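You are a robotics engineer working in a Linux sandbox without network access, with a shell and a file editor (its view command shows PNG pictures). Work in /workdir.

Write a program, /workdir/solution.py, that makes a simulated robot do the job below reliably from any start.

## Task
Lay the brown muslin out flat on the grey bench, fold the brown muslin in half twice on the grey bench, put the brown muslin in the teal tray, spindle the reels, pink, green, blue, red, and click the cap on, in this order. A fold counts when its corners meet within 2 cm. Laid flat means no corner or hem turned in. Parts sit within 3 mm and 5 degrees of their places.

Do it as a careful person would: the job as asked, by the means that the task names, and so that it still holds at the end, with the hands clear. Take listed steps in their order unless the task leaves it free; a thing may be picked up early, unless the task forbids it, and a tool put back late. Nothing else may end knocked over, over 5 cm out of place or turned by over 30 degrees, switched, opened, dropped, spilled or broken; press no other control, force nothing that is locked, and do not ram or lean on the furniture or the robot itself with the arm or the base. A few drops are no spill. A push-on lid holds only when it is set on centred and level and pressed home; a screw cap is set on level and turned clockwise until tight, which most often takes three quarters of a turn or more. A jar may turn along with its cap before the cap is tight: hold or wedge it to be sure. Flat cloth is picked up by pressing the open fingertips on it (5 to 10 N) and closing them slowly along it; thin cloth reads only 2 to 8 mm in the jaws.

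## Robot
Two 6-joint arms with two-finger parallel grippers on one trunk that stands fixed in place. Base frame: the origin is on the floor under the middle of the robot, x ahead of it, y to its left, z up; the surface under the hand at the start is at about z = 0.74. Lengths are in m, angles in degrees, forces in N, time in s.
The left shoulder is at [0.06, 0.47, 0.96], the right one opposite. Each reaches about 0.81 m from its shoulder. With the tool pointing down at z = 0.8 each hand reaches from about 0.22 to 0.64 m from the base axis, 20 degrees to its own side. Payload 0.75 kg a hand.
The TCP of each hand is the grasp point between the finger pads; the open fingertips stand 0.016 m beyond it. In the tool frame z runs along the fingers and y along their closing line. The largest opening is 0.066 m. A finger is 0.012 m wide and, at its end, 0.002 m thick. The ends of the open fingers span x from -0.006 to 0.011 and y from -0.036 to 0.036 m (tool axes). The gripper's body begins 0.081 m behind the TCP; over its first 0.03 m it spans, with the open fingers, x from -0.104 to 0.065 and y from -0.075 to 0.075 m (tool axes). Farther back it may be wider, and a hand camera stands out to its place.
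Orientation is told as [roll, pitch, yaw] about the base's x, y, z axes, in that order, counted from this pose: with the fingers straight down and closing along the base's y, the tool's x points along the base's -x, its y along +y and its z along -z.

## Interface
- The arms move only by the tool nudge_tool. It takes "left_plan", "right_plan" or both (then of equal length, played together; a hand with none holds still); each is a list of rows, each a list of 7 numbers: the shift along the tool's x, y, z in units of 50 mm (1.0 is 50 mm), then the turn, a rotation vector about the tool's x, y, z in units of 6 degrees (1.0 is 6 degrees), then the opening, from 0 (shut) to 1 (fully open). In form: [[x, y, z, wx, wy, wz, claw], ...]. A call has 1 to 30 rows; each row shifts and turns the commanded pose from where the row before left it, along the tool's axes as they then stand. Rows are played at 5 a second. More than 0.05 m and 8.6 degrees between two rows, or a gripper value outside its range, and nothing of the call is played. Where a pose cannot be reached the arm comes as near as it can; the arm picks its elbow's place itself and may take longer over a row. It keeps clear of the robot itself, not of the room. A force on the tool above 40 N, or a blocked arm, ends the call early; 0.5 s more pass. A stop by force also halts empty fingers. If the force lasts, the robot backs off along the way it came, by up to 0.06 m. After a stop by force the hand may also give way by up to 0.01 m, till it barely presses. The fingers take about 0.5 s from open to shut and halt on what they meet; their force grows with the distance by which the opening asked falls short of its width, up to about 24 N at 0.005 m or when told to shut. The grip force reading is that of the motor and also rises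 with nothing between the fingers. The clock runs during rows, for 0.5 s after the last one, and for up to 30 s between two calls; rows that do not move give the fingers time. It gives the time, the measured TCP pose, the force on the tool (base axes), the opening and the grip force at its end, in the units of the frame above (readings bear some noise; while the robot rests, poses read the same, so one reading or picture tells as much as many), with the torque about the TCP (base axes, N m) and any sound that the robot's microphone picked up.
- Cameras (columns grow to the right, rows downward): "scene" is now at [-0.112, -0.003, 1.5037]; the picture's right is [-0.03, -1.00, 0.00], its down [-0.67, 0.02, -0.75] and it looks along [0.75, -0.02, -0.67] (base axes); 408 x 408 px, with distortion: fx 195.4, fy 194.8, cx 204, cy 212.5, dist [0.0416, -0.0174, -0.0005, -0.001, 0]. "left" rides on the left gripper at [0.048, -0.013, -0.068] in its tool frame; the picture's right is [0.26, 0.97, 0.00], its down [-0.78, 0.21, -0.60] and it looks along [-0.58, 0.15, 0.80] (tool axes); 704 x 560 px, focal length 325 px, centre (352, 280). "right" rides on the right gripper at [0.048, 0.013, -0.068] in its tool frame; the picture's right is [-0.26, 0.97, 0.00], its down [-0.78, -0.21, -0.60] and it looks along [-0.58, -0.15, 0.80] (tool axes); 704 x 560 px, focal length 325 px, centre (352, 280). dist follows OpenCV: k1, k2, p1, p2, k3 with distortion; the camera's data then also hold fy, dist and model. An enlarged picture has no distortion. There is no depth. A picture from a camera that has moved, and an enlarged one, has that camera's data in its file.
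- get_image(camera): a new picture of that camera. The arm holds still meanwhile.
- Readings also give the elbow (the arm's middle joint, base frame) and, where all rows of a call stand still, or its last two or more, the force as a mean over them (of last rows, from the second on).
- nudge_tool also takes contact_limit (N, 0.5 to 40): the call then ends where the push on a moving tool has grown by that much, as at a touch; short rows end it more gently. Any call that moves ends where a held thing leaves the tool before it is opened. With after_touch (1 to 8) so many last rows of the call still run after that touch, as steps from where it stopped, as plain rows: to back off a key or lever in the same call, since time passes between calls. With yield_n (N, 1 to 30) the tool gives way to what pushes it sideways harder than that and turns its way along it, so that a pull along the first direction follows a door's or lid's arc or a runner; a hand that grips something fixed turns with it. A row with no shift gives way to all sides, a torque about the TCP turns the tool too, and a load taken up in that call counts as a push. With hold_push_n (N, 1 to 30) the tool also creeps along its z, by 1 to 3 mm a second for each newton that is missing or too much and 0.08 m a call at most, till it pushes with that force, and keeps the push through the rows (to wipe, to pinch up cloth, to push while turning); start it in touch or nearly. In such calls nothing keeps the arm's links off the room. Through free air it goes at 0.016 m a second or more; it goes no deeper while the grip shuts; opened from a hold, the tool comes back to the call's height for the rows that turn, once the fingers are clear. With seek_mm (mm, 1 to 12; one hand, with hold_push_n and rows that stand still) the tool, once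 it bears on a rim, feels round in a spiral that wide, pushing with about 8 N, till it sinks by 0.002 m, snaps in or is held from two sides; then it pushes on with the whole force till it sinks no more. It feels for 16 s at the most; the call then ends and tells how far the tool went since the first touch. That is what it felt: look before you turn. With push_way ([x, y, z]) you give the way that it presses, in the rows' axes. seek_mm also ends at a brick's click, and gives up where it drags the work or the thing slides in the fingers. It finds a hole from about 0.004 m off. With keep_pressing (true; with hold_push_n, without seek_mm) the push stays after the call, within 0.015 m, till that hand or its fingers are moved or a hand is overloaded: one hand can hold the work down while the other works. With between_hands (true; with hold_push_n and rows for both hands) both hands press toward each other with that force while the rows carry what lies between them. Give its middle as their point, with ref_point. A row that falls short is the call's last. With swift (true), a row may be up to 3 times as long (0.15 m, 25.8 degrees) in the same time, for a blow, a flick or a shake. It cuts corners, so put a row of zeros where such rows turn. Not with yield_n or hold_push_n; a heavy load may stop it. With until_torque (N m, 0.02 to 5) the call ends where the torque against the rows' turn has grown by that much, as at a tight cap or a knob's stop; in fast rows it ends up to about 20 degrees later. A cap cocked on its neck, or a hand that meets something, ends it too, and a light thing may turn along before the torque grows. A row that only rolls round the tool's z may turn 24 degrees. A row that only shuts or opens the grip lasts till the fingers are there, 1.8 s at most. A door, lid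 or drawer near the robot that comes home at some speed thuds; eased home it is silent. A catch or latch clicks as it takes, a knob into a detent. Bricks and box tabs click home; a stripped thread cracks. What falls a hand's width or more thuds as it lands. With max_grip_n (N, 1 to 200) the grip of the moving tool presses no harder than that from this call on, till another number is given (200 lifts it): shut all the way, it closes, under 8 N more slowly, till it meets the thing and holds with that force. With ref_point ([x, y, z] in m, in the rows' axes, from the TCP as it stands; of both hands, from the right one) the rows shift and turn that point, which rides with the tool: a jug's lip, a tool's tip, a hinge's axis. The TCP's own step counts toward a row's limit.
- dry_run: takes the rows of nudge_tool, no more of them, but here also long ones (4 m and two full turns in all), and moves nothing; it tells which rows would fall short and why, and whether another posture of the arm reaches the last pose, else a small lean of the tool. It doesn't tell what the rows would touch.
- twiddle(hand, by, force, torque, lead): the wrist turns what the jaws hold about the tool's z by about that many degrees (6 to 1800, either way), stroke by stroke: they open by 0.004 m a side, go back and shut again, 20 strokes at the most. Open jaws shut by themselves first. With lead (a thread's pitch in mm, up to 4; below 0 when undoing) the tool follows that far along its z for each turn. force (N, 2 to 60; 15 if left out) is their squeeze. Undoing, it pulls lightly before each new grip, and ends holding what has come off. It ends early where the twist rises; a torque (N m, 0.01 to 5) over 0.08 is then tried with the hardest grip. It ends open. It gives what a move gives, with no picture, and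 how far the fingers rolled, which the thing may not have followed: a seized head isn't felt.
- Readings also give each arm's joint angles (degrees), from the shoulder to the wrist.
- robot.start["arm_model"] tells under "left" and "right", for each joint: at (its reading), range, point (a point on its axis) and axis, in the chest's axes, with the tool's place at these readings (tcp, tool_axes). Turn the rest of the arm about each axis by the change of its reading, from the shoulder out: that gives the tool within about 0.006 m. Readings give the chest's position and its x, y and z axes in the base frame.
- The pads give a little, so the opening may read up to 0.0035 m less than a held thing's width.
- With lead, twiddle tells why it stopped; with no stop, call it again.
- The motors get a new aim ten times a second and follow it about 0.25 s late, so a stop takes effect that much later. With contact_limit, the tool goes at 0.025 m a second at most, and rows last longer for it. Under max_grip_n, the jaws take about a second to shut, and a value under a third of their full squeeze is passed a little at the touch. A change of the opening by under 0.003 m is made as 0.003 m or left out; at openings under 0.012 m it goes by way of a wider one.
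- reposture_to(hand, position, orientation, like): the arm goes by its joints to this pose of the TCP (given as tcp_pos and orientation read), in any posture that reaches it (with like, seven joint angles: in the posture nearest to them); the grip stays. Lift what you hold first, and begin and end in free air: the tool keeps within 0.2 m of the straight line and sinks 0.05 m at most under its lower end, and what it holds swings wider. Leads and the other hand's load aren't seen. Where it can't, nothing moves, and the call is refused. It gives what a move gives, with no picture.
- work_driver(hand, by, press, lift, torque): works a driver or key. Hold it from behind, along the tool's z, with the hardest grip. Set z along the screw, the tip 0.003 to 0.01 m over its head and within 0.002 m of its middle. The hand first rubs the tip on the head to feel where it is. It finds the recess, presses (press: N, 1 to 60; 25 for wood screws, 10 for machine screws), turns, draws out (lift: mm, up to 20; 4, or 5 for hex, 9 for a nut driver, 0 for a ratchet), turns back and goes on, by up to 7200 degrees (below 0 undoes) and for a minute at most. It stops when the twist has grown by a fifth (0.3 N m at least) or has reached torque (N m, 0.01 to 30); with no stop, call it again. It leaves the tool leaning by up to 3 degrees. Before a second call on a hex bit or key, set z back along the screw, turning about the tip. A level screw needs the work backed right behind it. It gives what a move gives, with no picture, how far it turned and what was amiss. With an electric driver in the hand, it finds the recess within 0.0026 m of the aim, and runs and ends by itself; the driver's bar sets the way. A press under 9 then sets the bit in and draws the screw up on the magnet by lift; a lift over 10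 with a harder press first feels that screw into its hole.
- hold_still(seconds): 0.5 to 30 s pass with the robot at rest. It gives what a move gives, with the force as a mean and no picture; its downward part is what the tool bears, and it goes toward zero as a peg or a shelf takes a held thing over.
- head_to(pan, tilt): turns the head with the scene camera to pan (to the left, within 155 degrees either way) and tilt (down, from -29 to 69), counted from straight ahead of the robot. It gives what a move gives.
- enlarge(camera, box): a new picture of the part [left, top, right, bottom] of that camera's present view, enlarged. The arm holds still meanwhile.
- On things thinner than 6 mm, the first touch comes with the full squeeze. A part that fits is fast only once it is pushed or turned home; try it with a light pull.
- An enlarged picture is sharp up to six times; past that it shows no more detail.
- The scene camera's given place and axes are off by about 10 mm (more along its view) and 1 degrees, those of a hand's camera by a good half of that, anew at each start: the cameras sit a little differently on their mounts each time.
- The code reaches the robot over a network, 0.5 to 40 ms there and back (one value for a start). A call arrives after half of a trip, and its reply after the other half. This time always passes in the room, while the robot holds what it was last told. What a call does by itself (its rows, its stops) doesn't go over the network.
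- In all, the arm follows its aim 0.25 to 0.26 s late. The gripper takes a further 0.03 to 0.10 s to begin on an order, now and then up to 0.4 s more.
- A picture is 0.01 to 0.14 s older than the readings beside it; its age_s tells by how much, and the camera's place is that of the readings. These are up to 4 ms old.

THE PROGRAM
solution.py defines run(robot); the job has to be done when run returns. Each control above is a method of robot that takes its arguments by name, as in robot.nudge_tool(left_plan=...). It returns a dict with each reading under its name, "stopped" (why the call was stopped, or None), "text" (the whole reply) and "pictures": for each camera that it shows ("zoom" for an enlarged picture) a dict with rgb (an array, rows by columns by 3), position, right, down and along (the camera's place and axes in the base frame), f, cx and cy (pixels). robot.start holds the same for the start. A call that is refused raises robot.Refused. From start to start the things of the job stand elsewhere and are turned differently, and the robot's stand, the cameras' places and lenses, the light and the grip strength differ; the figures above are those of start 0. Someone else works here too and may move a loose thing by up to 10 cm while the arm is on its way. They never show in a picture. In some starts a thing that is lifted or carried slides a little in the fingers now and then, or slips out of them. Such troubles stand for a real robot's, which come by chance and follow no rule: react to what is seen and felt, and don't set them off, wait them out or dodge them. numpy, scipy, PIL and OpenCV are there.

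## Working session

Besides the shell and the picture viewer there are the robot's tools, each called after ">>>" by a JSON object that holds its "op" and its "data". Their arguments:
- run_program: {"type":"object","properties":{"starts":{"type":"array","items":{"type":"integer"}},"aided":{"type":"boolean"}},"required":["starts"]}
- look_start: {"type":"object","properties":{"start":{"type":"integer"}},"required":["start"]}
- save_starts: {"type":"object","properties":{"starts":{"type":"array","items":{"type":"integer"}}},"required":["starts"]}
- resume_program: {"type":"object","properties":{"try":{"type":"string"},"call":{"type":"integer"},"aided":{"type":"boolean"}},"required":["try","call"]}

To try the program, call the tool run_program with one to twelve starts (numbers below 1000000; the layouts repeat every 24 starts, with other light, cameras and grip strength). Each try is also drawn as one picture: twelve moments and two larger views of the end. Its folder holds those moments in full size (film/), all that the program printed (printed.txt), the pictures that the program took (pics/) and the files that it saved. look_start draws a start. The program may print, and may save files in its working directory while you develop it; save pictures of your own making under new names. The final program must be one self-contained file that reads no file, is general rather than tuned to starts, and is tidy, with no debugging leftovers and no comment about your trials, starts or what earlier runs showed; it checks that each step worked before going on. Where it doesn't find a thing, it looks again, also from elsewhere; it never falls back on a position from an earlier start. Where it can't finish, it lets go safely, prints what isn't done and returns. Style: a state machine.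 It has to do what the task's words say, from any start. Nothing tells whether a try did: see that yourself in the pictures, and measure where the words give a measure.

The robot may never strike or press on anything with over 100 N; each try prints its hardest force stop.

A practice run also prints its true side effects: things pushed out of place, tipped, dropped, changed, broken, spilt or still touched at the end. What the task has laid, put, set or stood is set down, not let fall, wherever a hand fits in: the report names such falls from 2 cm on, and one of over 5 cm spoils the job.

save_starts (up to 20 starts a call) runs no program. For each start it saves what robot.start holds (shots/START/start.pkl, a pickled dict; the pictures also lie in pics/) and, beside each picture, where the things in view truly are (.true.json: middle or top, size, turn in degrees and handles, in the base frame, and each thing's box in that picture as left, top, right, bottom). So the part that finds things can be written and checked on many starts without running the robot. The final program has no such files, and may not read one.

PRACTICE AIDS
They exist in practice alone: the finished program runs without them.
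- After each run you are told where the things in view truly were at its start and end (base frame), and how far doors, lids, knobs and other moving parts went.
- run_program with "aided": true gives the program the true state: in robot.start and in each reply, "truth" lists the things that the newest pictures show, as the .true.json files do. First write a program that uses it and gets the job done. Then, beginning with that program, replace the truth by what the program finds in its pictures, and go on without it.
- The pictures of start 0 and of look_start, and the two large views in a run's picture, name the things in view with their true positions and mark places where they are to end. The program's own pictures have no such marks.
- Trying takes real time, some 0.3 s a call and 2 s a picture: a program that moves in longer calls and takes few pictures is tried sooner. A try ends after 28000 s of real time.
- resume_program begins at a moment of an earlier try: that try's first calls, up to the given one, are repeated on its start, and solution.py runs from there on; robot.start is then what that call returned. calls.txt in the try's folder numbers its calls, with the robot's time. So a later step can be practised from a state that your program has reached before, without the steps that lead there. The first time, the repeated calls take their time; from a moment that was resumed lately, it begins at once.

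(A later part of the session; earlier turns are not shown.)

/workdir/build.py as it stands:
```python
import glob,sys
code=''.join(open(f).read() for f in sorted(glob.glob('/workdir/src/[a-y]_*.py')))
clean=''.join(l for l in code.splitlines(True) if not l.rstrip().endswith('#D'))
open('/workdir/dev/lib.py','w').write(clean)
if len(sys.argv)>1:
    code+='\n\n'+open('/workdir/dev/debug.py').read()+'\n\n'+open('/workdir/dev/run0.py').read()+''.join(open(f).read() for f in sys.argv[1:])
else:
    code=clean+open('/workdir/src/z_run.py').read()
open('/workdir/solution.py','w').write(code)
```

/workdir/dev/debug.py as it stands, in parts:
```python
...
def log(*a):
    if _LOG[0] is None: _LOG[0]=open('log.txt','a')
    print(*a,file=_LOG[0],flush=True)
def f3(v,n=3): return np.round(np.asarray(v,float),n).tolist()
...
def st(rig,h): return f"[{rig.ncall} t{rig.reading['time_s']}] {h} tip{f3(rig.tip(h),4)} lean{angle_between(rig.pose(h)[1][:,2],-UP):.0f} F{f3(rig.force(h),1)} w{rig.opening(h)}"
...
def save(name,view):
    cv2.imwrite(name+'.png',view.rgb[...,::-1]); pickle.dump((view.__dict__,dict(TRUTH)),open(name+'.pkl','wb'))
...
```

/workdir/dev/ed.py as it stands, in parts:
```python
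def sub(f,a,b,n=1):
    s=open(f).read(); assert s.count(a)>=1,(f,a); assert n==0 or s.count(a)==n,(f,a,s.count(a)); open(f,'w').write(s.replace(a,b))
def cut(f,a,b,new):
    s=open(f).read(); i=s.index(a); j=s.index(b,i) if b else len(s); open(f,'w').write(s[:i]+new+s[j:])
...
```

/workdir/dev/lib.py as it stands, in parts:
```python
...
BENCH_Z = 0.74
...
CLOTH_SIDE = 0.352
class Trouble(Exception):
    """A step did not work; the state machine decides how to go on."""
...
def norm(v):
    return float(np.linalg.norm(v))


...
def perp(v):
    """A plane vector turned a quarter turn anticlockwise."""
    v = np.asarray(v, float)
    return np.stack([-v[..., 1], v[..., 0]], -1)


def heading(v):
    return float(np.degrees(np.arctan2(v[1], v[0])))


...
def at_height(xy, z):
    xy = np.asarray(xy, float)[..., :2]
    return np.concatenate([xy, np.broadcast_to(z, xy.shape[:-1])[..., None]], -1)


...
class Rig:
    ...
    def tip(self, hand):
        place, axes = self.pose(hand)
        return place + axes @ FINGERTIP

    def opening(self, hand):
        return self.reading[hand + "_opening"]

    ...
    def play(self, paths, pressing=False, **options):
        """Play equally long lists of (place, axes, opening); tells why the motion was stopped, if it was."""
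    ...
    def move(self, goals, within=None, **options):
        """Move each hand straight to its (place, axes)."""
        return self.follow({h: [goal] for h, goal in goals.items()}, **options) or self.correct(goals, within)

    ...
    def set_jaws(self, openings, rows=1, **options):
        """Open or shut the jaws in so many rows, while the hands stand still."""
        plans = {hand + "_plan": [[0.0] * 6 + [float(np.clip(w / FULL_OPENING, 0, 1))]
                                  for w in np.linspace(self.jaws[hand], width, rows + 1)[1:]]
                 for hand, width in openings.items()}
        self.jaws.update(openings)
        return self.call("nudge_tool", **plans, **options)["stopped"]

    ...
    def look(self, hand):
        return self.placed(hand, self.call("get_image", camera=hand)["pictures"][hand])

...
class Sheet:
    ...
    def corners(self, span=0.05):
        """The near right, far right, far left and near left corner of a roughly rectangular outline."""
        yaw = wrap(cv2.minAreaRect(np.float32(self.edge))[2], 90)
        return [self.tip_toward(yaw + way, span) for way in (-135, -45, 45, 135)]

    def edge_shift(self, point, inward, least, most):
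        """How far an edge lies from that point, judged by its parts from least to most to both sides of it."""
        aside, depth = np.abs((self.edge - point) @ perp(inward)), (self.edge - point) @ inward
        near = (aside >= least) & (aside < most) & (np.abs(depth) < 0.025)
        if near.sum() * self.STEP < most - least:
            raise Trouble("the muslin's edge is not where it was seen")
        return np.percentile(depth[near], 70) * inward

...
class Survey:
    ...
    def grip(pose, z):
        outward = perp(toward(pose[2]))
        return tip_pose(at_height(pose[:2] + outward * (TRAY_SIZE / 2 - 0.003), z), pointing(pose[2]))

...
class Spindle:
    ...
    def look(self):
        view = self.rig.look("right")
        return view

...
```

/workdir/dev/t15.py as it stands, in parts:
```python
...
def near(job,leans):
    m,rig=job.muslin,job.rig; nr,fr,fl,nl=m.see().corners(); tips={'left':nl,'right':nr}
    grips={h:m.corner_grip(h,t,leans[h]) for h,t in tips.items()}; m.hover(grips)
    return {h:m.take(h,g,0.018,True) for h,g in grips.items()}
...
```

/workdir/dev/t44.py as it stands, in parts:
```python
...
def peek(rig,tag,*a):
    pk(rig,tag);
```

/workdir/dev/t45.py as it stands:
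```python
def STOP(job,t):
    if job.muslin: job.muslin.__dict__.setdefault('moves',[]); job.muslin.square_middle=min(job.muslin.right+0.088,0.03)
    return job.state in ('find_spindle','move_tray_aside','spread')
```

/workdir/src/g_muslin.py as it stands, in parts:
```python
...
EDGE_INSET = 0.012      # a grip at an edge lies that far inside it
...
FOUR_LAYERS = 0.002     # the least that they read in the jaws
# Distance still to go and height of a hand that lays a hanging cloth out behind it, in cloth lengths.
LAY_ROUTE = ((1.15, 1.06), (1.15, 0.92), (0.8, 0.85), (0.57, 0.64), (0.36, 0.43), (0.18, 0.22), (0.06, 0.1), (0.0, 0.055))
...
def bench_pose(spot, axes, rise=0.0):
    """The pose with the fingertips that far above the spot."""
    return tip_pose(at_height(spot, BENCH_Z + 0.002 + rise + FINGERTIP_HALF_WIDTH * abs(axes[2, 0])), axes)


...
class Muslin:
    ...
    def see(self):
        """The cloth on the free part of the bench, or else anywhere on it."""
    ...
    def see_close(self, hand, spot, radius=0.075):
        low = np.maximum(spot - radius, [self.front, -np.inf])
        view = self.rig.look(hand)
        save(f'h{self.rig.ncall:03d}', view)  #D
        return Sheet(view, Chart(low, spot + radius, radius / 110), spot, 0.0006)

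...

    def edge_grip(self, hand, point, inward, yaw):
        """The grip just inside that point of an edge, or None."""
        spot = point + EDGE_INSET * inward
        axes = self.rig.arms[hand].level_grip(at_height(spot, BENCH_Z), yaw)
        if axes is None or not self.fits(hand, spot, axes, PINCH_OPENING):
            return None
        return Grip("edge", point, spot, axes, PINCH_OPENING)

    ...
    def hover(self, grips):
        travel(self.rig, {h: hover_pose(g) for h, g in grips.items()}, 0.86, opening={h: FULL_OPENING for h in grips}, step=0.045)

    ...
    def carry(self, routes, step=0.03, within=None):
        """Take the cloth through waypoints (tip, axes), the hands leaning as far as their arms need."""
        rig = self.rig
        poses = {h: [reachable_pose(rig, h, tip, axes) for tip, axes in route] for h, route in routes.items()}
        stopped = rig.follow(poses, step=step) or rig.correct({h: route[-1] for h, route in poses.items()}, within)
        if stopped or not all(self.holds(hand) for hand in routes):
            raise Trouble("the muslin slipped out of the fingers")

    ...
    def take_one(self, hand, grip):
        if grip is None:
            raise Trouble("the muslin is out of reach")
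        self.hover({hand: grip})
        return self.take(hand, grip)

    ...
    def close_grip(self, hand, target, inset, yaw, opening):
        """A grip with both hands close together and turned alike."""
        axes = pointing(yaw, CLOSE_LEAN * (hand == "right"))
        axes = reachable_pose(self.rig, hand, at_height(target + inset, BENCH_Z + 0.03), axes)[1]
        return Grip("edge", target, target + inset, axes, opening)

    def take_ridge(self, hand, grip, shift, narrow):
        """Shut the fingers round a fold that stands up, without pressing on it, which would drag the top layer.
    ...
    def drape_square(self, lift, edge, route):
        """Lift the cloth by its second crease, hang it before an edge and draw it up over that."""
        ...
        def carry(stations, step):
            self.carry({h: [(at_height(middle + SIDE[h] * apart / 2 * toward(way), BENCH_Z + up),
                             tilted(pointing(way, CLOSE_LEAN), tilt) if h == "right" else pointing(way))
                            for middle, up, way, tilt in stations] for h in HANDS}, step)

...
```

```bash
cd /workdir; sed -n 420,560p src/g_muslin.py; cat src/y_job.py src/z_run.py
```

```text
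        rig, grips = self.rig, self.take_both(grips)
        apart, middle = norm(grips["left"].spot - grips["right"].spot) - 0.002, self.place[1] + CLOTH_SIDE / 2 - 0.015
        self.glide({h: (at_height(grip.spot + (0.06, 0.0), BENCH_Z + 0.16), grip.axes) for h, grip in grips.items()})
        routes = {h: [(np.array([self.front + x, middle + SIDE[h] * apart / 2, BENCH_Z + up]), tilted(pointing(-SIDE[h] * 90), tilt))
                      for x, up, tilt in FLAT_ROUTE] for h in HANDS}
        log('  lay fine', f3(apart))  #D
        self.glide({h: route[0] for h, route in routes.items()})
        self.carry({h: route[1:] for h, route in routes.items()}, step=0.022)
        checkpoint(JOB[0], 'overhang')  #D
        self.slide(self.see(), middle)

    def slide(self, sheet, middle):
        """Press the fingertips on the cloth behind its far corners, and slide it on until it lies well on the bench.

        The strokes draw apart a little, which keeps the cloth taut between them."""
        rig, strokes = self.rig, {}
        for hand, behind in (("left", 0.04), ("right", 0.07)):
            side = sheet.edge[SIDE[hand] * (sheet.edge[:, 1] - middle) > 0.08]
            far = max(side[:, 0].max(initial=0.0), self.front + 0.21)
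            spots = [np.array([x - behind, middle + SIDE[hand] * (CLOTH_SIDE / 2 - inset)])
                     for x, inset in zip(np.linspace(far, self.place[0] + CLOTH_SIDE, 5), (0.04, 0.029, 0.026, 0.024, 0.022))]
            axes = reachable_pose(rig, hand, at_height(spots[-1], BENCH_Z + 0.002), pointing(rig.arms[hand].heading_to(spots[2])))[1]
            strokes[hand] = [rig.arms[hand].pressing_pose(*bench_pose(spot, axes), -(2.5 + lean_of(axes) / 10) * UP) for spot in spots]
        for hand, ((place, axes), *_) in strokes.items():
            if rig.jaws[hand] == 0:
                self.let_go([hand], 0.03)
            travel(rig, {hand: (place + 0.025 * UP, axes)}, 0.83, opening={hand: 0.008})
            rig.follow({hand: [(place, axes)]}, step=0.01, pressing=True)
            log('  press', st(rig, hand))  #D
        rig.follow({h: stroke[1:] for h, stroke in strokes.items()}, step=0.012, pressing=True)
        log('  drawn', *[st(rig, h) for h in HANDS])  #D
        rig.follow({h: [(stroke[-1][0] + 0.05 * UP, stroke[-1][1])] for h, stroke in strokes.items()}, step=0.015)
        park(rig)

    def drape(self, middle, apart, axes, route):
        """Hang the cloth in front of the bench and draw it up over the edge, which strokes its hem out."""
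        for part, step in zip(route, (0.03, 0.023)):
            self.carry({h: [(np.array([self.front + x, middle + SIDE[h] * apart / 2, BENCH_Z + up]), axes[h]) for x, up in part]
                        for h in HANDS}, step)

    # -- folding

    def fold_once(self, sheet):
        """Lift the cloth by the middles of two hems, so that its halves hang together, and lay them down."""
        grips = self.take_both(self.side_grips(sheet))
        checkpoint(JOB[0], 'gripped')  #D
        self.carry({h: [(at_height(grip.spot, BENCH_Z + up), grip.axes) for up in (0.08, 0.2)] for h, grip in grips.items()}, 0.025)
        peek(self.rig, 'lifted')  #D
        apart = norm(grips["left"].spot - grips["right"].spot) - 0.002
        self.drape(self.right + 0.16, apart, {h: pointing(-SIDE[h] * 90) for h in HANDS}, FOLDED_DRAPE)
        self.release(HANDS, 0.03, rows=4)
        peek(self.rig, 'once')  #D

    def fold_twice(self, sheet):
        """Lift the strip by the middles of its long edges, turn it in the air and lay it down as a square.

        A pinch at the hems would take the top layer alone. So the left hand pinches the crease and draws it along
        the bench, which raises a pleat through both layers for the right hand."""
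        near_right, far_right, far_left, near_left = (tip.corner for tip in sheet.corners())
        crease = (far_left + far_right) / 2
        along = unit(crease - (near_left + near_right) / 2)
        left = self.take_one("left", self.edge_grip("left", crease, -along, heading(along)))
        self.carry({"left": [(at_height(left.spot + 0.04 * along, BENCH_Z + 0.008), left.axes)]}, 0.012)
        near_right, _, _, near_left = self.see().corners()
        hems = (near_left.corner + near_right.corner) / 2
        right = self.close_grip("right", hems, 0.016 * along, heading(along), 0.05)
        self.hover({"right": right})
        self.take_ridge("right", right, self.see_close("right", right.spot).edge_shift(hems, along, 0.03, 0.06), 0.018)
        peek(self.rig, 'ridge')  #D
        checkpoint(JOB[0], 'gripped2')  #D
        self.drape_square(((0.0, 0.11), (0.0, 0.2)), np.array([self.front, self.square_middle]), SQUARE_DRAPE)

    def lay_in_tray(self, sheet, tray):
        """Lift the square by the ends of its crease and lay it in the tray, which stands beside it."""
        _, far_right, far_left, _ = (tip.corner for tip in sheet.corners())
        along = unit(far_left - far_right)
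        grips = {h: self.close_grip(h, corner, 0.007 * perp(along) - SIDE[h] * 0.018 * along, heading(along), 0.03)
                 for h, corner in (("left", far_left), ("right", far_right))}
        self.hover(grips)
        for hand, grip in grips.items():
            near, inward = self.see_close(hand, grip.target), -SIDE[hand] * along
            self.take_ridge(hand, grip, near.edge_shift(grip.target + 0.025 * inward, perp(along), 0.0, 0.02)
                            + near.edge_shift(grip.target + 0.04 * perp(along), inward, 0.0, 0.02), grip.opening)
            self.carry({hand: [(at_height(self.rig.tip(hand), BENCH_Z + 0.018), grip.axes)]}, 0.012)
        checkpoint(JOB[0], 'gripped3')  #D
        self.drape_square(((0.01, 0.05), (0.05, 0.13), (0.1, 0.23)), tray[:2] - (TRAY_SIZE / 2, 0.015), TRAY_DRAPE)

    def close_grip(self, hand, target, inset, yaw, opening):
        """A grip with both hands close together and turned alike."""
        axes = pointing(yaw, CLOSE_LEAN * (hand == "right"))
        axes = reachable_pose(self.rig, hand, at_height(target + inset, BENCH_Z + 0.03), axes)[1]
        return Grip("edge", target, target + inset, axes, opening)

    def take_ridge(self, hand, grip, shift, narrow):
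        """Shut the fingers round a fold that stands up, without pressing on it, which would drag the top layer.

        They first narrow round its top, then slide down to its foot."""
        rig, spot = self.rig, grip.spot + shift
        slope = narrow / 2 * abs(grip.axes[2, 1])
        for rise in (0.002, -0.001, -0.003):
            rig.move({hand: bench_pose(spot, grip.axes, 0.035)}, within=0.002, opening={hand: grip.opening})
            if narrow < grip.opening:
                rig.move({hand: bench_pose(spot, grip.axes, 0.014)}, within=0.0015, step=0.008)
                rig.set_jaws({hand: narrow}, rows=3)
            rig.move({hand: bench_pose(spot, grip.axes, rise + slope)}, within=0.0015, step=0.007)
            log('  ridge', f3(grip.spot), f3(shift), st(rig, hand))  #D
            rig.set_jaws({hand: 0.0})
            log('  shut', st(rig, hand)); save(f'g{rig.ncall:03d}', rig.look(hand))  #D
            if rig.opening(hand) >= FOUR_LAYERS:
                return
            rig.set_jaws({hand: narrow})
        raise Trouble("the fingers did not catch all layers")

    def drape_square(self, lift, edge, route):
        """Lift the cloth by its second crease, hang it before an edge and draw it up over that."""
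        left, right = (self.rig.tip(h) for h in HANDS)
        start, yaw, apart = (left + right)[:2] / 2, heading(left - right), min(norm(left - right) - 0.002, CLOSE_SPAN)

        def carry(stations, step):
            self.carry({h: [(at_height(middle + SIDE[h] * apart / 2 * toward(way), BENCH_Z + up),
                             tilted(pointing(way, CLOSE_LEAN), tilt) if h == "right" else pointing(way))
                            for middle, up, way, tilt in stations] for h in HANDS}, step)

        carry([(start + back * perp(toward(yaw)), up, yaw, 0) for back, up in lift], 0.023)
        peek(self.rig, 'lifted', PAIRS[1]); log('  lifted w', self.rig.opening('left'), self.rig.opening('right'), f3(self.rig.tip('left') - self.rig.tip('right'))); save(f'g{self.rig.ncall:03d}', self.rig.look('right'))  #D
        start, end = start + lift[-1][0] * perp(toward(yaw)), edge + (0.07, 0.0)
        carry([(start + t * (end - start), lift[-1][1], yaw + t * (90 - yaw), 0) for t in (0.25, 0.5, 0.75, 1.0)], 0.022)
        for part, step in zip(route, (0.03, 0.022)):
            carry([(edge + (x, 0.0), up, 90, tilt) for x, up, tilt in part], step)
        self.release(HANDS, 0.03, rows=4)
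        peek(self.rig, 'laid', PAIRS[1])  #D

    def take_off(self, sheet, tray):
        """Lift the cloth off the tray."""
        posts = self.posts
        self.posts = posts + [(*point, 0.006, BENCH_Z + TRAY_HEIGHT) for point in
                              polygon_edges(rectangle(tray[:2], np.full(2, TRAY_SIZE - 0.005), tray[2]), 0.0, 22, 0.0)[0][:, :2]]
        try:
            self.fetch(sheet)
        finally:
            self.posts = posts


# ---------------------------------------------------------------- the job

class Job:
    """The state machine. Each state does or checks one step, and names the state that follows."""

    # State: how often it may be entered, the state that follows trouble in it, and the first step that is not done in it.
    STATES = {"survey": (3, "survey", 0), "move_tray_aside": (50, "move_tray_aside", 0), "spread": (30, "spread", 0),
              "fold_once": (8, "spread", 1), "fold_twice": (8, "spread", 1), "fetch_tray": (16, "fetch_tray", 2),
              "stow": (8, "check_tray", 2), "check_tray": (12, "check_tray", 2), "move_tray_back": (6, "move_tray_back", 3),
              "find_spindle": (4, "find_spindle", 4), "thread_reel": (24, "check_reel", 4), "check_reel": (30, "check_reel", 4),
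              "put_cap_on": (14, "check_cap", 5), "check_cap": (18, "check_cap", 5)}
    STEPS = ("laying the muslin flat", "folding it twice", "putting it in the tray", "putting the tray back",
             "spindling the reels", "clicking the cap on")

    def __init__(self, robot):
        self.rig = Rig(robot)
        self.state, self.visits = "survey", dict.fromkeys(self.STATES, 0)
        self.muslin = self.spindle = self.tray = self.tray_home = None
        self.trouble, self.taken_off = None, False

    def step(self):
        state = self.state
        most, fallback, _ = self.STATES[state]
        self.visits[state] += 1
        if self.visits[state] > most:
            self.give_up()
            return
        try:
            self.state = getattr(self, state)()
        except Trouble as trouble:
            log('TROUBLE', state, trouble)  #D
            self.state, self.trouble = fallback, trouble
            self.let_go()

    def let_go(self):
        """Set down what the hands hold and take them away, as far as that can be done."""
        phase = self.STATES[self.state][2]
        actions = [] if self.muslin is None else [self.muslin.put_down] if phase < 4 else [self.spindle.put_away]
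        for action in actions + [lambda: withdraw(self.rig)]:
            with contextlib.suppress(Trouble):
                action()

    def give_up(self):
        self.let_go()
        print(f"Gave up in '{self.state}' ({self.trouble}). Not done:", "; ".join(self.STEPS[self.STATES[self.state][2]:]))
        self.state = "done"

    # -- getting ready

    def survey(self):
        rig = self.rig
        rig.call("head_to", pan=0, tilt=48)
        rig.move(PARKED, opening={h: FULL_OPENING for h in HANDS})
        rig.scene = View(rig.call("get_image", camera="scene")["pictures"]["scene"])
        survey = Survey(rig)
        survey.take_pictures()
        agreement = survey.solve()
        if min(agreement.values()) < 0.55:
            for errors in (rig.scene_error, *(arm.errors for arm in rig.arms.values())):
                errors[:] = 0.0
            raise Trouble("the cameras do not agree")
        log(agreement, survey.board, survey.tray, survey.bench)  #D
        rig.scene = rig.scene.moved(rig.scene.place + rig.scene_error[:3], turn(rig.scene_error[3:]) @ rig.scene.axes)
        rig.board = self.board = survey.board  #D
        front, right = survey.bench[0], survey.board[1] + 0.17
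        self.spindle = Spindle(rig, survey.board, front, guess_spindle(survey.shots[1]["view"], survey.board),
                               {name: hole - UP * REEL_HEIGHT / 2 for name, hole in survey.holes.items()})
        self.muslin = Muslin(rig, front, right, self.spindle.posts())
        return "move_tray_aside"

    def tray_is_at(self, place):
        zone = at_height([[0.2, -0.1], [0.2, 0.75], [0.75, 0.2]], BENCH_Z)
        self.tray = find_tray(self.rig.scene_view(zone))
        log('  tray', f3(self.tray), 'true', f3(gauge(self, TRUTH['teal tray']['centre'])) if TRUTH else '')  #D
        return norm((self.tray - place)[:2]) < 0.012 and abs(self.tray[2] - place[2]) < 6

    def move_tray_aside(self):
        """The tray stands where the muslin is to lie, so it is slid out of the way for a while."""
        aside = np.array([self.muslin.front + 0.135, self.muslin.right + 0.67, 0.0])
        if self.tray_is_at(aside):
            return "spread"
        tray, rest, sheet = self.tray, aside[1] - self.tray[1], self.muslin.see()
        if np.abs((sheet.edge - tray[:2]) @ turn(UP * np.radians(tray[2]))[:2, :2]).max(1).min() < TRAY_SIZE / 2 + 0.006 \
                and not self.taken_off:
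            self.muslin.take_off(sheet, tray)
            self.taken_off = True
            return "move_tray_aside"
        self.taken_off = False
        slide_tray(self.rig, tray, [np.array([aside[0], tray[1] + share * rest, turned * tray[2]])
                                    for share, turned in ((0.12, 0.5), (0.33, 0.0), (1.0, 0.0))])
        self.tray_home = tray if self.tray_home is None else self.tray_home
        return "move_tray_aside"

    # -- the muslin

    def spread(self):
        sheet = self.muslin.see()
        if self.muslin.lies_ready(sheet):
            self.muslin.moves.clear()
            return "fold_once"
        self.trouble = "the muslin does not lie flat"
        self.muslin.open_further(sheet)
        return "move_tray_aside"

    def fold_once(self):
        sheet = self.muslin.see()
        if not self.muslin.lies_ready(sheet):
            raise Trouble("the muslin no longer lies flat")
        self.muslin.fold_once(sheet)
        return "fold_twice"

    def fold_twice(self):
        sheet = self.muslin.see()
        if not self.muslin.is_folded(sheet, 1):
            raise Trouble("the corners of the first fold do not meet")
        self.muslin.fold_twice(sheet)
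        return "fetch_tray"

    def fetch_tray(self):
        """Both hands reach the tray only close beside the folded muslin."""
        sheet = self.muslin.see()
        if not self.muslin.is_folded(sheet, 2):
            self.trouble = "the corners of the second fold do not meet"
            return "move_tray_aside"
        beside = np.array([TRAY_WITHIN_REACH, sheet.edge[:, 1].max() + TRAY_SIZE / 2 + 0.01, 0.0])
        if self.tray_is_at(beside):
            return "stow"
        slide_tray(self.rig, self.tray, [beside])
        return "fetch_tray"

    def stow(self):
        self.muslin.lay_in_tray(self.muslin.see(), self.tray)
        return "check_tray"

    def check_tray(self):
        self.tray_is_at(self.tray)
        try:
            sheet = self.muslin.see_in_tray(self.tray)
        except Trouble:
            return "fetch_tray"
        if self.muslin.is_folded(sheet, 2):
            return "move_tray_back"
        self.trouble = "the muslin does not lie folded in the tray"
        return "move_tray_aside"

    def move_tray_back(self):
        if self.tray_is_at(self.tray_home):
            log('home', f3(tcorners(self.rig)) if TRUTH else '')  #D
            return "find_spindle"
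        slide_tray(self.rig, self.tray, [self.tray_home])
        return "move_tray_back"

    # -- the reels and the cap

    def next_reel(self):
        return list(REEL_RADIUS)[len(self.spindle.threaded)]

    def find_spindle(self):
        self.spindle.see_tip()
        return "thread_reel"

    def thread_reel(self):
        if not self.spindle.pick_up(self.next_reel()):
            self.spindle.set_down()
            return "thread_reel"
        self.spindle.thread()
        return "check_reel"

    def check_reel(self):
        name = self.next_reel()
        if self.spindle.top_reel(self.spindle.see_tip(), len(self.spindle.threaded) + 1) is not None:
            self.spindle.threaded.append(name)
            self.spindle.places.pop(name, None)
        return "put_cap_on" if len(self.spindle.threaded) == len(REEL_RADIUS) else "thread_reel"

    def put_cap_on(self):
        if not self.spindle.pick_up("cap"):
            self.spindle.set_down()
            return "put_cap_on"
        self.spindle.click_on()
        return "check_cap"

    def check_cap(self):
        gap = self.spindle.cap_gap()
        if gap is None:
            self.spindle.see_tip()
            return "put_cap_on"
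        if gap > 0.003:
            self.trouble = "the cap is not home"
            self.spindle.press_cap(gap)
            return "check_cap"
        park(self.rig)
        return "done"


def run(robot):
    job = Job(robot)
    while job.state != "done":
        job.step()
```

```bash
cd /workdir; cat src/b_rig.py src/e_handling.py; cat dev/debug.py dev/run0.py
```

```text
# ---------------------------------------------------------------- moving and looking

class Rig:
    """The robot, spoken to in true base-frame poses."""

    def __init__(self, robot):
        self.robot = robot
        self.reading = dict(robot.start)
        self.arms = {h: Arm(h, robot.start) for h in HANDS}
        self.aim = {h: read_pose(self.reading, h) for h in HANDS}
        self.lead = {h: np.zeros(6) for h in HANDS}
        self.jaws = {h: self.opening(h) for h in HANDS}
        self.scene_error = np.zeros(6)
        self.scene = None
        self.grey = {}

    def call(self, control, **arguments):
        try:
            reply = getattr(self.robot, control)(**arguments)
        except self.robot.Refused as refusal:
            self.aim = {h: read_pose(self.reading, h) for h in HANDS}
            raise Trouble(f"{control} was refused: {refusal}") from refusal
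        self.reading.update(reply)
        return reply

    def pose(self, hand):
        return self.arms[hand].true_pose(*read_pose(self.reading, hand))

    def tip(self, hand):
        place, axes = self.pose(hand)
        return place + axes @ FINGERTIP

    def opening(self, hand):
        return self.reading[hand + "_opening"]

    def force(self, hand):
        return np.array(self.reading[hand + "_contact_force"], float)

    def aimed_pose(self, hand):
        return self.arms[hand].true_pose(*self.aim[hand])

    def rows_along(self, hand, path):
        """Rows for a path, with every joint's command leading by its dead band in the way that it turns."""
        arm, rows = self.arms[hand], []
        sent = arm.turned(self.aim[hand], self.lead[hand])
        for place, axes, opening in path:
            last, aim = self.aim[hand], arm.pose_to_read(place, axes)
            room = 1 - max(norm(aim[0] - last[0]) / 0.05, norm(rotvec_of(last[1].T @ aim[1])) / 0.15)
            band = arm.dead_band(place)
            swing = np.clip(8 * arm.turns_between(last, aim), -2.5 * room * band, 2.5 * room * band)
            self.aim[hand], self.jaws[hand] = aim, opening
            self.lead[hand] = np.clip(self.lead[hand] + swing, -band, band)
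            (place, axes), sent = sent, arm.turned(aim, self.lead[hand])
            rows.append([float(x) for x in (*(axes.T @ (sent[0] - place) / 0.05), *(np.degrees(rotvec_of(axes.T @ sent[1])) / 6),
                                            np.clip(opening / FULL_OPENING, 0, 1))])
        return rows

    def anchor(self, hand):
        """Count the next rows from where the hand has got to, so that what it fell short by is made up for."""
        arm, here = self.arms[hand], read_pose(self.reading, hand)
        band = arm.dead_band(here[0])
        self.lead[hand] = np.clip(self.lead[hand] + arm.turns_between(here, self.aim[hand]), -band, band)
        self.aim[hand] = here

    def play(self, paths, pressing=False, **options):
        """Play equally long lists of (place, axes, opening); tells why the motion was stopped, if it was."""
        plans = {hand + "_plan": self.rows_along(hand, path) for hand, path in paths.items()}
        stopped = None
        for first in range(0, len(next(iter(plans.values()))), 30):
            stopped = self.call("nudge_tool", **{key: plan[first:first + 30] for key, plan in plans.items()}, **options)["stopped"]
            if stopped:
                break
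        if stopped or not pressing:
            for hand in paths:
                self.anchor(hand)
        return stopped

    def follow(self, routes, step=0.035, opening=None, **options):
        """Move each hand through its list of (place, axes) waypoints, the hands in step with each other."""
        routes = {h: [self.aimed_pose(h)] + list(route) for h, route in routes.items()}
        legs = [max(max(norm(r[i + 1][0] - r[i][0]) / step, norm(rotvec_of(r[i][1].T @ r[i + 1][1])) / 0.1, 0.05)
                    for r in routes.values()) for i in range(len(next(iter(routes.values()))) - 1)]
        count = int(np.ceil(sum(legs)))
        pace = np.r_[0.5, np.ones(count - 1), 0.5] if count > 1 else np.ones(1)
        progress = np.interp(np.cumsum(pace) / pace.sum() * sum(legs), np.r_[0, np.cumsum(legs)], range(len(legs) + 1))
        paths = {}
        for hand, route in routes.items():
            width = (opening or {}).get(hand, self.jaws[hand])
            paths[hand] = []
            for t in progress:
                i = min(int(t), len(legs) - 1)
                (p0, a0), (p1, a1) = route[i], route[i + 1]
                place, axes = p0 + (t - i) * (p1 - p0), a0 @ turn((t - i) * rotvec_of(a0.T @ a1))
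                paths[hand].append((place, axes, width))
        return self.play(paths, **options)

    def move(self, goals, within=None, **options):
        """Move each hand straight to its (place, axes)."""
        return self.follow({h: [goal] for h, goal in goals.items()}, **options) or self.correct(goals, within)

    def correct(self, goals, within):
        """Make up for what is left of a motion, until the fingertips are within that distance of their goals."""
        for _ in range(4 if within else 0):
            off = {h: [(p, a)] for h, (p, a) in goals.items() if norm(self.tip(h) - p - a @ FINGERTIP) > within}
            stopped = self.follow(off) if off else None
            if stopped or not off:
                return stopped
        return None

    def set_jaws(self, openings, rows=1, **options):
        """Open or shut the jaws in so many rows, while the hands stand still."""
        plans = {hand + "_plan": [[0.0] * 6 + [float(np.clip(w / FULL_OPENING, 0, 1))]
                                  for w in np.linspace(self.jaws[hand], width, rows + 1)[1:]]
                 for hand, width in openings.items()}
        self.jaws.update(openings)
        return self.call("nudge_tool", **plans, **options)["stopped"]

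    def placed(self, camera, picture):
        """The picture as a View from where its camera truly is."""
        view = View(picture)
        view.grey = self.grey.get(camera)
        if camera == "scene":
            return view.moved(view.place + self.scene_error[:3], turn(self.scene_error[3:]) @ view.axes)
        place, axes = self.pose(camera)
        offset, mount = self.arms[camera].camera_mount()
        return view.moved(place + axes @ offset, axes @ mount)

    def look(self, hand):
        return self.placed(hand, self.call("get_image", camera=hand)["pictures"][hand])

    def enlarge(self, camera, whole, points, margin=0.0):
        """An enlarged picture of the part of the whole view that holds the points."""
        uv = whole.project(points).reshape(-1, 2)
        pad = margin * whole.focal[0] / float(np.min(whole.depth(points)))
        half = np.clip(np.max((np.ptp(uv, axis=0) / 2 + pad) / whole.size), 1 / 12, 0.5) * whole.size
        middle = np.clip((uv.min(0) + uv.max(0)) / 2, half, whole.size - half)
        box = [float(x) for x in np.r_[middle - half, middle + half]]
        return self.placed(camera, self.call("enlarge", camera=camera, box=box)["pictures"]["zoom"])

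    def scene_view(self, points, margin=0.0):
        return self.enlarge("scene", self.scene, points, margin)


# ---------------------------------------------------------------- moves that several steps share

PARKED = {"left": (np.array([0.31, 0.50, 1.04]), pointing(0)), "right": (np.array([0.36, -0.42, 1.02]), pointing(0))}


def reachable_pose(rig, hand, tip, axes):
    """The pose with the fingertips at tip, leaned from these axes as far as the arm needs, its body clear of the bench."""
    leaned = rig.arms[hand].leaned_to_reach(np.asarray(tip, float), axes)
    if leaned is None:
        raise Trouble(f"the {hand} hand cannot reach {np.round(tip, 2)}")
    place, _ = tip_pose(tip, leaned)
    return place + UP * max(0.008 - clearance(hand, (place, leaned), 0.0, ()), 0.0), leaned


def travel(rig, goals, height, **options):
    """Go up to that height, across, and down to the goals."""
    routes = {}
    for hand, (place, axes) in goals.items():
        here, now = rig.pose(hand)
        routes[hand] = [reachable_pose(rig, hand, at_height(p + a @ FINGERTIP, max(height, (p + a @ FINGERTIP)[2])), a)
                        for p, a in ((here, now), (place, axes))] + [(place, axes)]
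    stopped = rig.follow(routes, **options)
    if stopped or any(norm(rig.pose(hand)[0] - place) > 0.025 for hand, (place, _) in goals.items()):
        raise Trouble(f"a hand did not get to its goal ({stopped or 'fell short'})")


def park(rig, hands=HANDS):
    away = [h for h in hands if norm(rig.pose(h)[0] - PARKED[h][0]) > 0.03]
    if away:
        travel(rig, {h: PARKED[h] for h in away}, 0.93, step=0.045)


def withdraw(rig):
    """Open and park both hands, by way of their joints if there is no straight way."""
    rig.set_jaws({h: np.clip(rig.opening(h) + 0.014, 0.03, FULL_OPENING) for h in HANDS})
    for hand in HANDS:
        try:
            park(rig, [hand])
        except Trouble:
            place, axes = rig.pose(hand)
            rig.move({hand: (at_height(place, max(place[2], 0.98)), axes)})
            rig.call("reposture_to", hand=hand, position=[float(x) for x in PARKED[hand][0]], orientation=[0.0, 0.0, 0.0])
            rig.aim[hand], rig.lead[hand] = read_pose(rig.reading, hand), np.zeros(6)


def pushing_down(rig, hand, force):
    return {"hold_push_n": force, "push_way": [float(x) for x in -rig.pose(hand)[1][2]]}


def slide_tray(rig, tray, goals):
    """Take the tray by its left wall and slide it through the goals (x, y, yaw)."""
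    def grip(pose, z):
        outward = perp(toward(pose[2]))
        return tip_pose(at_height(pose[:2] + outward * (TRAY_SIZE / 2 - 0.003), z), pointing(pose[2]))

    low = BENCH_Z + 0.017
    travel(rig, {"left": grip(tray, low + 0.035)}, 0.88, opening={"left": 0.028})
    rig.move({"left": grip(tray, low + 0.03)}, within=0.002)
    stopped = rig.move({"left": grip(tray, low)}, step=0.015)
    rig.set_jaws({"left": 0.0}, rows=2)
    log('  tray gripped', st(rig, 'left'))  #D
    held = not stopped and 0.002 < rig.opening("left") < 0.009
    if held:
        rig.follow({"left": [grip(goal, low) for goal in goals]}, step=0.018)
        rig.move({"left": grip(goals[-1], low)}, step=0.015)
    rig.set_jaws({"left": 0.022})
    place, axes = rig.pose("left")
    rig.move({"left": (place + 0.06 * UP, axes)})
    park(rig)
    if not held:
        raise Trouble("the fingers missed the tray's wall")
import time, pickle, traceback, os
_LOG=[None]
def log(*a):
    if _LOG[0] is None: _LOG[0]=open('log.txt','a')
    print(*a,file=_LOG[0],flush=True)
def f3(v,n=3): return np.round(np.asarray(v,float),n).tolist()
TRUTH={}
_call=Rig.call
def _logged(self,control,**k):
    r=_call(self,control,**k); self.ncall=getattr(self,'ncall',0)+1
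    for t in r.get('truth') or []: TRUTH[t['name']]=t
    if r.get('stopped'): log('   STOP',self.ncall,r['stopped'][:150])
    return r
Rig.call=_logged
def st(rig,h): return f"[{rig.ncall} t{rig.reading['time_s']}] {h} tip{f3(rig.tip(h),4)} lean{angle_between(rig.pose(h)[1][:,2],-UP):.0f} F{f3(rig.force(h),1)} w{rig.opening(h)}"
import glob as _glob, copy as _copy
def checkpoint(job,name):
    rig=job.rig; robot=rig.robot; rig.robot=None; rig.reading.pop('pictures',None)
    f=open(f'ck_{rig.ncall:04d}_{name}.pkl','wb'); _P(f).dump((dict(job.__dict__),TRUTH)); f.close(); rig.robot=robot
    open('ck.txt','a').write(f"{rig.ncall} {name} {rig.reading['time_s']} {' '.join(map(str,list(rig.reading['left_tcp_pos'])+list(rig.reading['right_tcp_pos'])))}\n")
    log('== checkpoint',rig.ncall,name,rig.reading['time_s'])
class _P(pickle.Pickler):
    def persistent_id(self,o):
        return o.__name__ if isinstance(o,type) and globals().get(o.__name__) is o and o.__module__==Trouble.__module__ else None
    def reducer_override(self,o):
        t=type(o)
        if isinstance(o,Exception): return str,(str(o),)
        if t.__module__==Trouble.__module__ and globals().get(t.__name__) is t and not isinstance(o,(type,tuple)):
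            import copyreg; return copyreg._reconstructor,(t,object,None),o.__dict__
        return NotImplemented
class _U(pickle.Unpickler):
    def persistent_load(self,n): return globals()[n]
def restore(job,robot):
    JOB[0]=job
    s=robot.start
    if s['time_s']<1: return None
    key=np.r_[s['time_s']*0.01,s['left_tcp_pos'],s['right_tcp_pos']]; c=[]
    for f in _glob.glob('/workdir/runs/*_start'+os.getcwd().split('start')[-1].split('_')[0]+'*/ck.txt'):
        for l in open(f):
            w=l.split(); c.append((round(norm(np.array(w[2:],float)*np.r_[0.01,np.ones(6)]-key),4),-int(f.split('/')[-2][:3]),f[:-6]+f'ck_{int(w[0]):04d}_{w[1]}.pkl',w[1]))
    d,_,f,name=min(c); log('restore',f,d)
    state,T=_U(open(f,'rb')).load(); job.__dict__.update(state); TRUTH.update(T); job.rig.robot=robot
    if d>0.003:
        rig=job.rig; rig.reading.update({k:v for k,v in s.items() if k!='pictures'})
        for h in HANDS: rig.aim[h]=read_pose(s,h); rig.jaws[h]=rig.opening(h) if rig.opening(h)>0.012 else 0.0
        rig.lead={h:np.zeros(6) for h in HANDS}; rig.ncall=500
    return name
def save(name,view):
    cv2.imwrite(name+'.png',view.rgb[...,::-1]); pickle.dump((view.__dict__,dict(TRUTH)),open(name+'.pkl','wb'))
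def gauge(job,p):
    job=getattr(job,'rig',job)
    B=np.array(TRUTH['small project board']['centre']); p=np.asarray(p,float)
    return (p-B)@turn(UP*np.radians(wrap(job.board[2],180))).T+np.r_[job.board[:2],B[2]]
def tcorners(job): return gauge(job,TRUTH['brown muslin']['own_corners'])
_play=Rig.play
def _checked(self,paths,**k):
    for h,p in paths.items():
        sp=[self.arms[h].spare(a,b) for a,b,_ in p]
        pg=min(platform_gap((a,b)) for a,b,_ in p[::3]+p[-1:])
        if pg<0.003: log('   PLATFORM',h,f3(pg))
        if min(sp)<-1: log('   REACH',h,f3(min(sp),1),f3(p[int(np.argmin(sp))][0]))
    if len(paths)==2:
        ha=min(hands_apart({'left':l[:2],'right':r[:2]}) for l,r in list(zip(paths['left'],paths['right']))[::-3])
    else:
        h=next(iter(paths)); o=self.pose(OTHER[h]); ha=min(hands_apart({h:l[:2],OTHER[h]:o}) for l in paths[h][::-3])
    if ha<0.02: log('   HANDS',f3(ha))
    return _play(self,paths,**k)
Rig.play=_checked

def snap(rig,sh):
    name=f's{rig.ncall:03d}'; save(name,sh.view)
    m=TRUTH.get('brown muslin')
    log(name,'share',f3(sh.share,2),*[f"({t.corner[0]:.3f},{t.corner[1]:.3f} a{t.angle:.0f} c{t.crooked*1000:.1f} b{t.blunt*1000:.1f})" for t in sh.corners()])
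    if m: log('     true',f3(tcorners(rig)),'open',m['lies_open'],'top',m['top_z'])

def peek(rig,tag,pairs=((0,1),(3,2))):
    if not TRUTH: return
    rig.call('get_image',camera='scene'); c=tcorners(rig)
    log('  ',tag,*[f3((c[a]-c[b])*1000,0) for a,b in pairs],'low',*[f3(c[b][:2]) for a,b in pairs],'top',TRUTH['brown muslin']['top_z'])

PAIRS={-1:((0,1),(3,2)),1:((0,2),(1,2),(3,2))}; JOB=[None]
_travel=travel
def travel(rig,goals,height,**k):
    try: return _travel(rig,goals,height,**k)
    except Trouble:
        log('   TRAVEL',{h:(f3(p),round(yaw_of(a)),round(lean_of(a)),'at',f3(rig.pose(h)[0]),round(yaw_of(rig.pose(h)[1])),rig.reading[h+'_joint angles']) for h,(p,a) in goals.items()},rig.reading.get('text','')[:60]); raise
def run(robot):
    job=Job.__new__(Job)
    if not restore(job,robot): job.__init__(robot)
    t0=job.rig.reading['time_s']
    while job.state!='done' and not STOP(job,job.rig.reading['time_s']-t0):
        try: job.step()
        except Exception: log(traceback.format_exc()); return
        checkpoint(job,job.state)
```

```bash
cd /workdir; cat > /tmp/e1.py <<'EOF'
exec(open('/workdir/dev/ed.py').read())
cut(G,'''        left = self.take_one("left", self.edge_grip("left", crease, -along, heading(along)))''','''        peek(self.rig, 'ridge')  #D''','''        left = self.take_one("left", self.edge_grip("left", crease, -along, heading(along), 0.009))
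        for pull in (0.05, 0.025):
            start = self.rig.tip("left")[:2]
            self.carry({"left": [(at_height(start + way * along, BENCH_Z + 0.008), left.axes) for way in (0.0, pull)]}, 0.02)
            near_right, _, _, near_left = (tip.corner for tip in self.see().corners())
            log('  pleat', f3(CLOTH_SIDE - norm(near_left - near_right)))  #D
            if CLOTH_SIDE - norm(near_left - near_right) > 0.048:
                break
        hems = (near_left + near_right) / 2
        right = self.close_grip("right", hems, 0.015 * along, heading(along), PLEAT_FUNNEL[0][0])
        self.hover({"right": right})
        self.take_ridge("right", right, self.see_close("right", right.spot).edge_shift(hems, along, 0.03, 0.06), PLEAT_FUNNEL)
''')
sub(G,'''    def edge_grip(self, hand, point, inward, yaw):
        """The grip just inside that point of an edge, or None."""
        spot = point + EDGE_INSET * inward''','''    def edge_grip(self, hand, point, inward, yaw, inset=EDGE_INSET):
        """The grip just inside that point of an edge, or None."""
        spot = point + inset * inward''')
sub(G,'''+ near.edge_shift(grip.target + 0.04 * perp(along), inward, 0.0, 0.02), grip.opening)''','''+ near.edge_shift(grip.target + 0.04 * perp(along), inward, 0.0, 0.02), ((grip.opening, 0.035),))''')
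cut(G,'''    def take_ridge(self, hand, grip, shift, narrow):''','''    def drape_square(''','''    def take_ridge(self, hand, grip, shift, funnel):
        """Shut the fingers round a fold that stands up, without pressing on it, which would drag the top layer.

        They narrow through the funnel's openings and heights, which stands the fold upright, and slide down to its foot."""
        rig, spot = self.rig, grip.spot + shift
        (wide, top), narrow = funnel[0], funnel[-1][0]
        for rise in np.array([0.0025, 0.0, -0.002]) + narrow / 2 * abs(grip.axes[2, 1]):
            rig.move({hand: bench_pose(spot, grip.axes, top)}, within=0.0015, opening={hand: wide}, step=0.015)
            if funnel[1:]:
                rig.play({hand: [(*bench_pose(spot, grip.axes, up), width) for width, up in funnel[1:] for _ in range(2)]})
                save(f'g{rig.ncall:03d}', rig.look(hand))  #D
            rig.move({hand: bench_pose(spot, grip.axes, rise)}, within=0.0015, step=0.006)
            log('  ridge', f3(grip.spot), f3(shift), st(rig, hand))  #D
            rig.set_jaws({hand: 0.0})
            log('  shut', st(rig, hand)); save(f'g{rig.ncall:03d}', rig.look(hand))  #D
            if rig.opening(hand) >= FOUR_LAYERS:
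                return
            rig.set_jaws({hand: narrow})
        raise Trouble("the fingers did not catch all layers")

''')
sub(G,'''# Distance still to go and height of a hand that lays''','''# Opening and height of fingers that close in on a pleat.
PLEAT_FUNNEL = ((0.05, 0.024), (0.034, 0.021), (0.022, 0.017), (0.015, 0.013))
# Distance still to go and height of a hand that lays''')
EOF
python /tmp/e1.py; cat dev/ed.py; sed -n '/def fold_twice/,/def close_grip/p' src/g_muslin.py; python build.py dev/t45.py
```

```text
def sub(f,a,b,n=1):
    s=open(f).read(); assert s.count(a)>=1,(f,a); assert n==0 or s.count(a)==n,(f,a,s.count(a)); open(f,'w').write(s.replace(a,b))
def cut(f,a,b,new):
    s=open(f).read(); i=s.index(a); j=s.index(b,i) if b else len(s); open(f,'w').write(s[:i]+new+s[j:])
A,B,C,D,E,F,G,H,Y=['/workdir/src/'+x+'.py' for x in 'a_geometry b_rig c_vision d_calibration e_handling f_parts g_muslin h_spindle y_job'.split()]
    def fold_twice(self, sheet):
        """Lift the strip by the middles of its long edges, turn it in the air and lay it down as a square.

        A pinch at the hems would take the top layer alone. So the left hand pinches the crease and draws it along
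        the bench, which raises a pleat through both layers for the right hand."""
        near_right, far_right, far_left, near_left = (tip.corner for tip in sheet.corners())
        crease = (far_left + far_right) / 2
        along = unit(crease - (near_left + near_right) / 2)
        left = self.take_one("left", self.edge_grip("left", crease, -along, heading(along), 0.009))
        for pull in (0.05, 0.025):
            start = self.rig.tip("left")[:2]
            self.carry({"left": [(at_height(start + way * along, BENCH_Z + 0.008), left.axes) for way in (0.0, pull)]}, 0.02)
            near_right, _, _, near_left = (tip.corner for tip in self.see().corners())
            log('  pleat', f3(CLOTH_SIDE - norm(near_left - near_right)))  #D
            if CLOTH_SIDE - norm(near_left - near_right) > 0.048:
                break
        hems = (near_left + near_right) / 2
        right = self.close_grip("right", hems, 0.015 * along, heading(along), PLEAT_FUNNEL[0][0])
        self.hover({"right": right})
        self.take_ridge("right", right, self.see_close("right", right.spot).edge_shift(hems, along, 0.03, 0.06), PLEAT_FUNNEL)
        peek(self.rig, 'ridge')  #D
        checkpoint(JOB[0], 'gripped2')  #D
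        self.drape_square(((0.0, 0.11), (0.0, 0.2)), np.array([self.front, self.square_middle]), SQUARE_DRAPE)

    def lay_in_tray(self, sheet, tray):
        """Lift the square by the ends of its crease and lay it in the tray, which stands beside it."""
        _, far_right, far_left, _ = (tip.corner for tip in sheet.corners())
        along = unit(far_left - far_right)
        grips = {h: self.close_grip(h, corner, 0.007 * perp(along) - SIDE[h] * 0.018 * along, heading(along), 0.03)
                 for h, corner in (("left", far_left), ("right", far_right))}
        self.hover(grips)
        for hand, grip in grips.items():
            near, inward = self.see_close(hand, grip.target), -SIDE[hand] * along
            self.take_ridge(hand, grip, near.edge_shift(grip.target + 0.025 * inward, perp(along), 0.0, 0.02)
                            + near.edge_shift(grip.target + 0.04 * perp(along), inward, 0.0, 0.02), ((grip.opening, 0.035),))
            self.carry({hand: [(at_height(self.rig.tip(hand), BENCH_Z + 0.018), grip.axes)]}, 0.012)
        checkpoint(JOB[0], 'gripped3')  #D
        self.drape_square(((0.01, 0.05), (0.05, 0.13), (0.1, 0.23)), tray[:2] - (TRAY_SIZE / 2, 0.015), TRAY_DRAPE)

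    def close_grip(self, hand, target, inset, yaw, opening):
```

>>> {"op": "resume_program", "data": {"try": "115_start12", "call": 312, "aided": true}}

```text
start 12: the program ran to its end; ended at 767 s after 228 calls; force stops 0; side effects: ck tray was pushed out of place; picture: runs/139_start12/film.png
truly, at the start (base frame, m): brown muslin middle [0.494, 0.033, 0.765], its own corners [[0.455, 0.028, 0.743], [0.511, -0.055, 0.751], [0.499, 0.109, 0.772], [0.479, 0.162, 0.741]], 17% lying open; grey bench top [0.63, 0.085, 0.74], turned -90.0 degrees; tray top [0.469, 0.299, 0.745], turned -88.0 degrees; pink lace reel middle [0.295, -0.105, 0.756], turned 167.0 degrees; green lace reel middle [0.37, -0.334, 0.756], turned 179.0 degrees; blue lace reel middle [0.344, -0.193, 0.76], turned -66.0 degrees; red lace reel middle [0.32, -0.268, 0.76], turned -90.0 degrees; wooden end cap middle [0.37, -0.09, 0.749], turned -159.0 degrees; small project board middle [0.42, -0.22, 0.744], turned -90.0 degrees; reel spindle middle [0.51, -0.195, 0.805], turned -90.0 degrees; teal tray middle [0.469, 0.299, 0.755], turned -88.0 degrees
truly, at the end (base frame, m): brown muslin middle [0.305, 0.262, 0.755], its own corners [[0.239, 0.206, 0.749], [0.233, 0.222, 0.78], [0.271, 0.162, 0.748], [0.273, 0.177, 0.746]], 23% lying open; grey bench top [0.63, 0.085, 0.74], turned -90.0 degrees; tray top [0.34, 0.282, 0.745], turned -89.0 degrees; pink lace reel middle [0.295, -0.105, 0.756], turned 167.0 degrees; green lace reel middle [0.37, -0.334, 0.756], turned 179.0 degrees; blue lace reel middle [0.344, -0.193, 0.76], turned -66.0 degrees; red lace reel middle [0.32, -0.268, 0.76], turned -90.0 degrees; small project board middle [0.42, -0.22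, 0.744], turned -90.0 degrees; teal tray middle [0.34, 0.282, 0.755], turned -89.0 degrees; reel spindle middle [0.51, -0.195, 0.805], turned -90.0 degrees; yellow t-shirt middle [0.593, 0.6, 0.772], its own corners (two of the hem, then the upper outer ends) [[0.514, 0.595, 0.741], [0.586, 0.603, 0.741], [0.642, 0.501, 0.741], [0.538, 0.676, 0.741]], the middle of its top edge [0.677, 0.577, 0.745], 20% lying open
```

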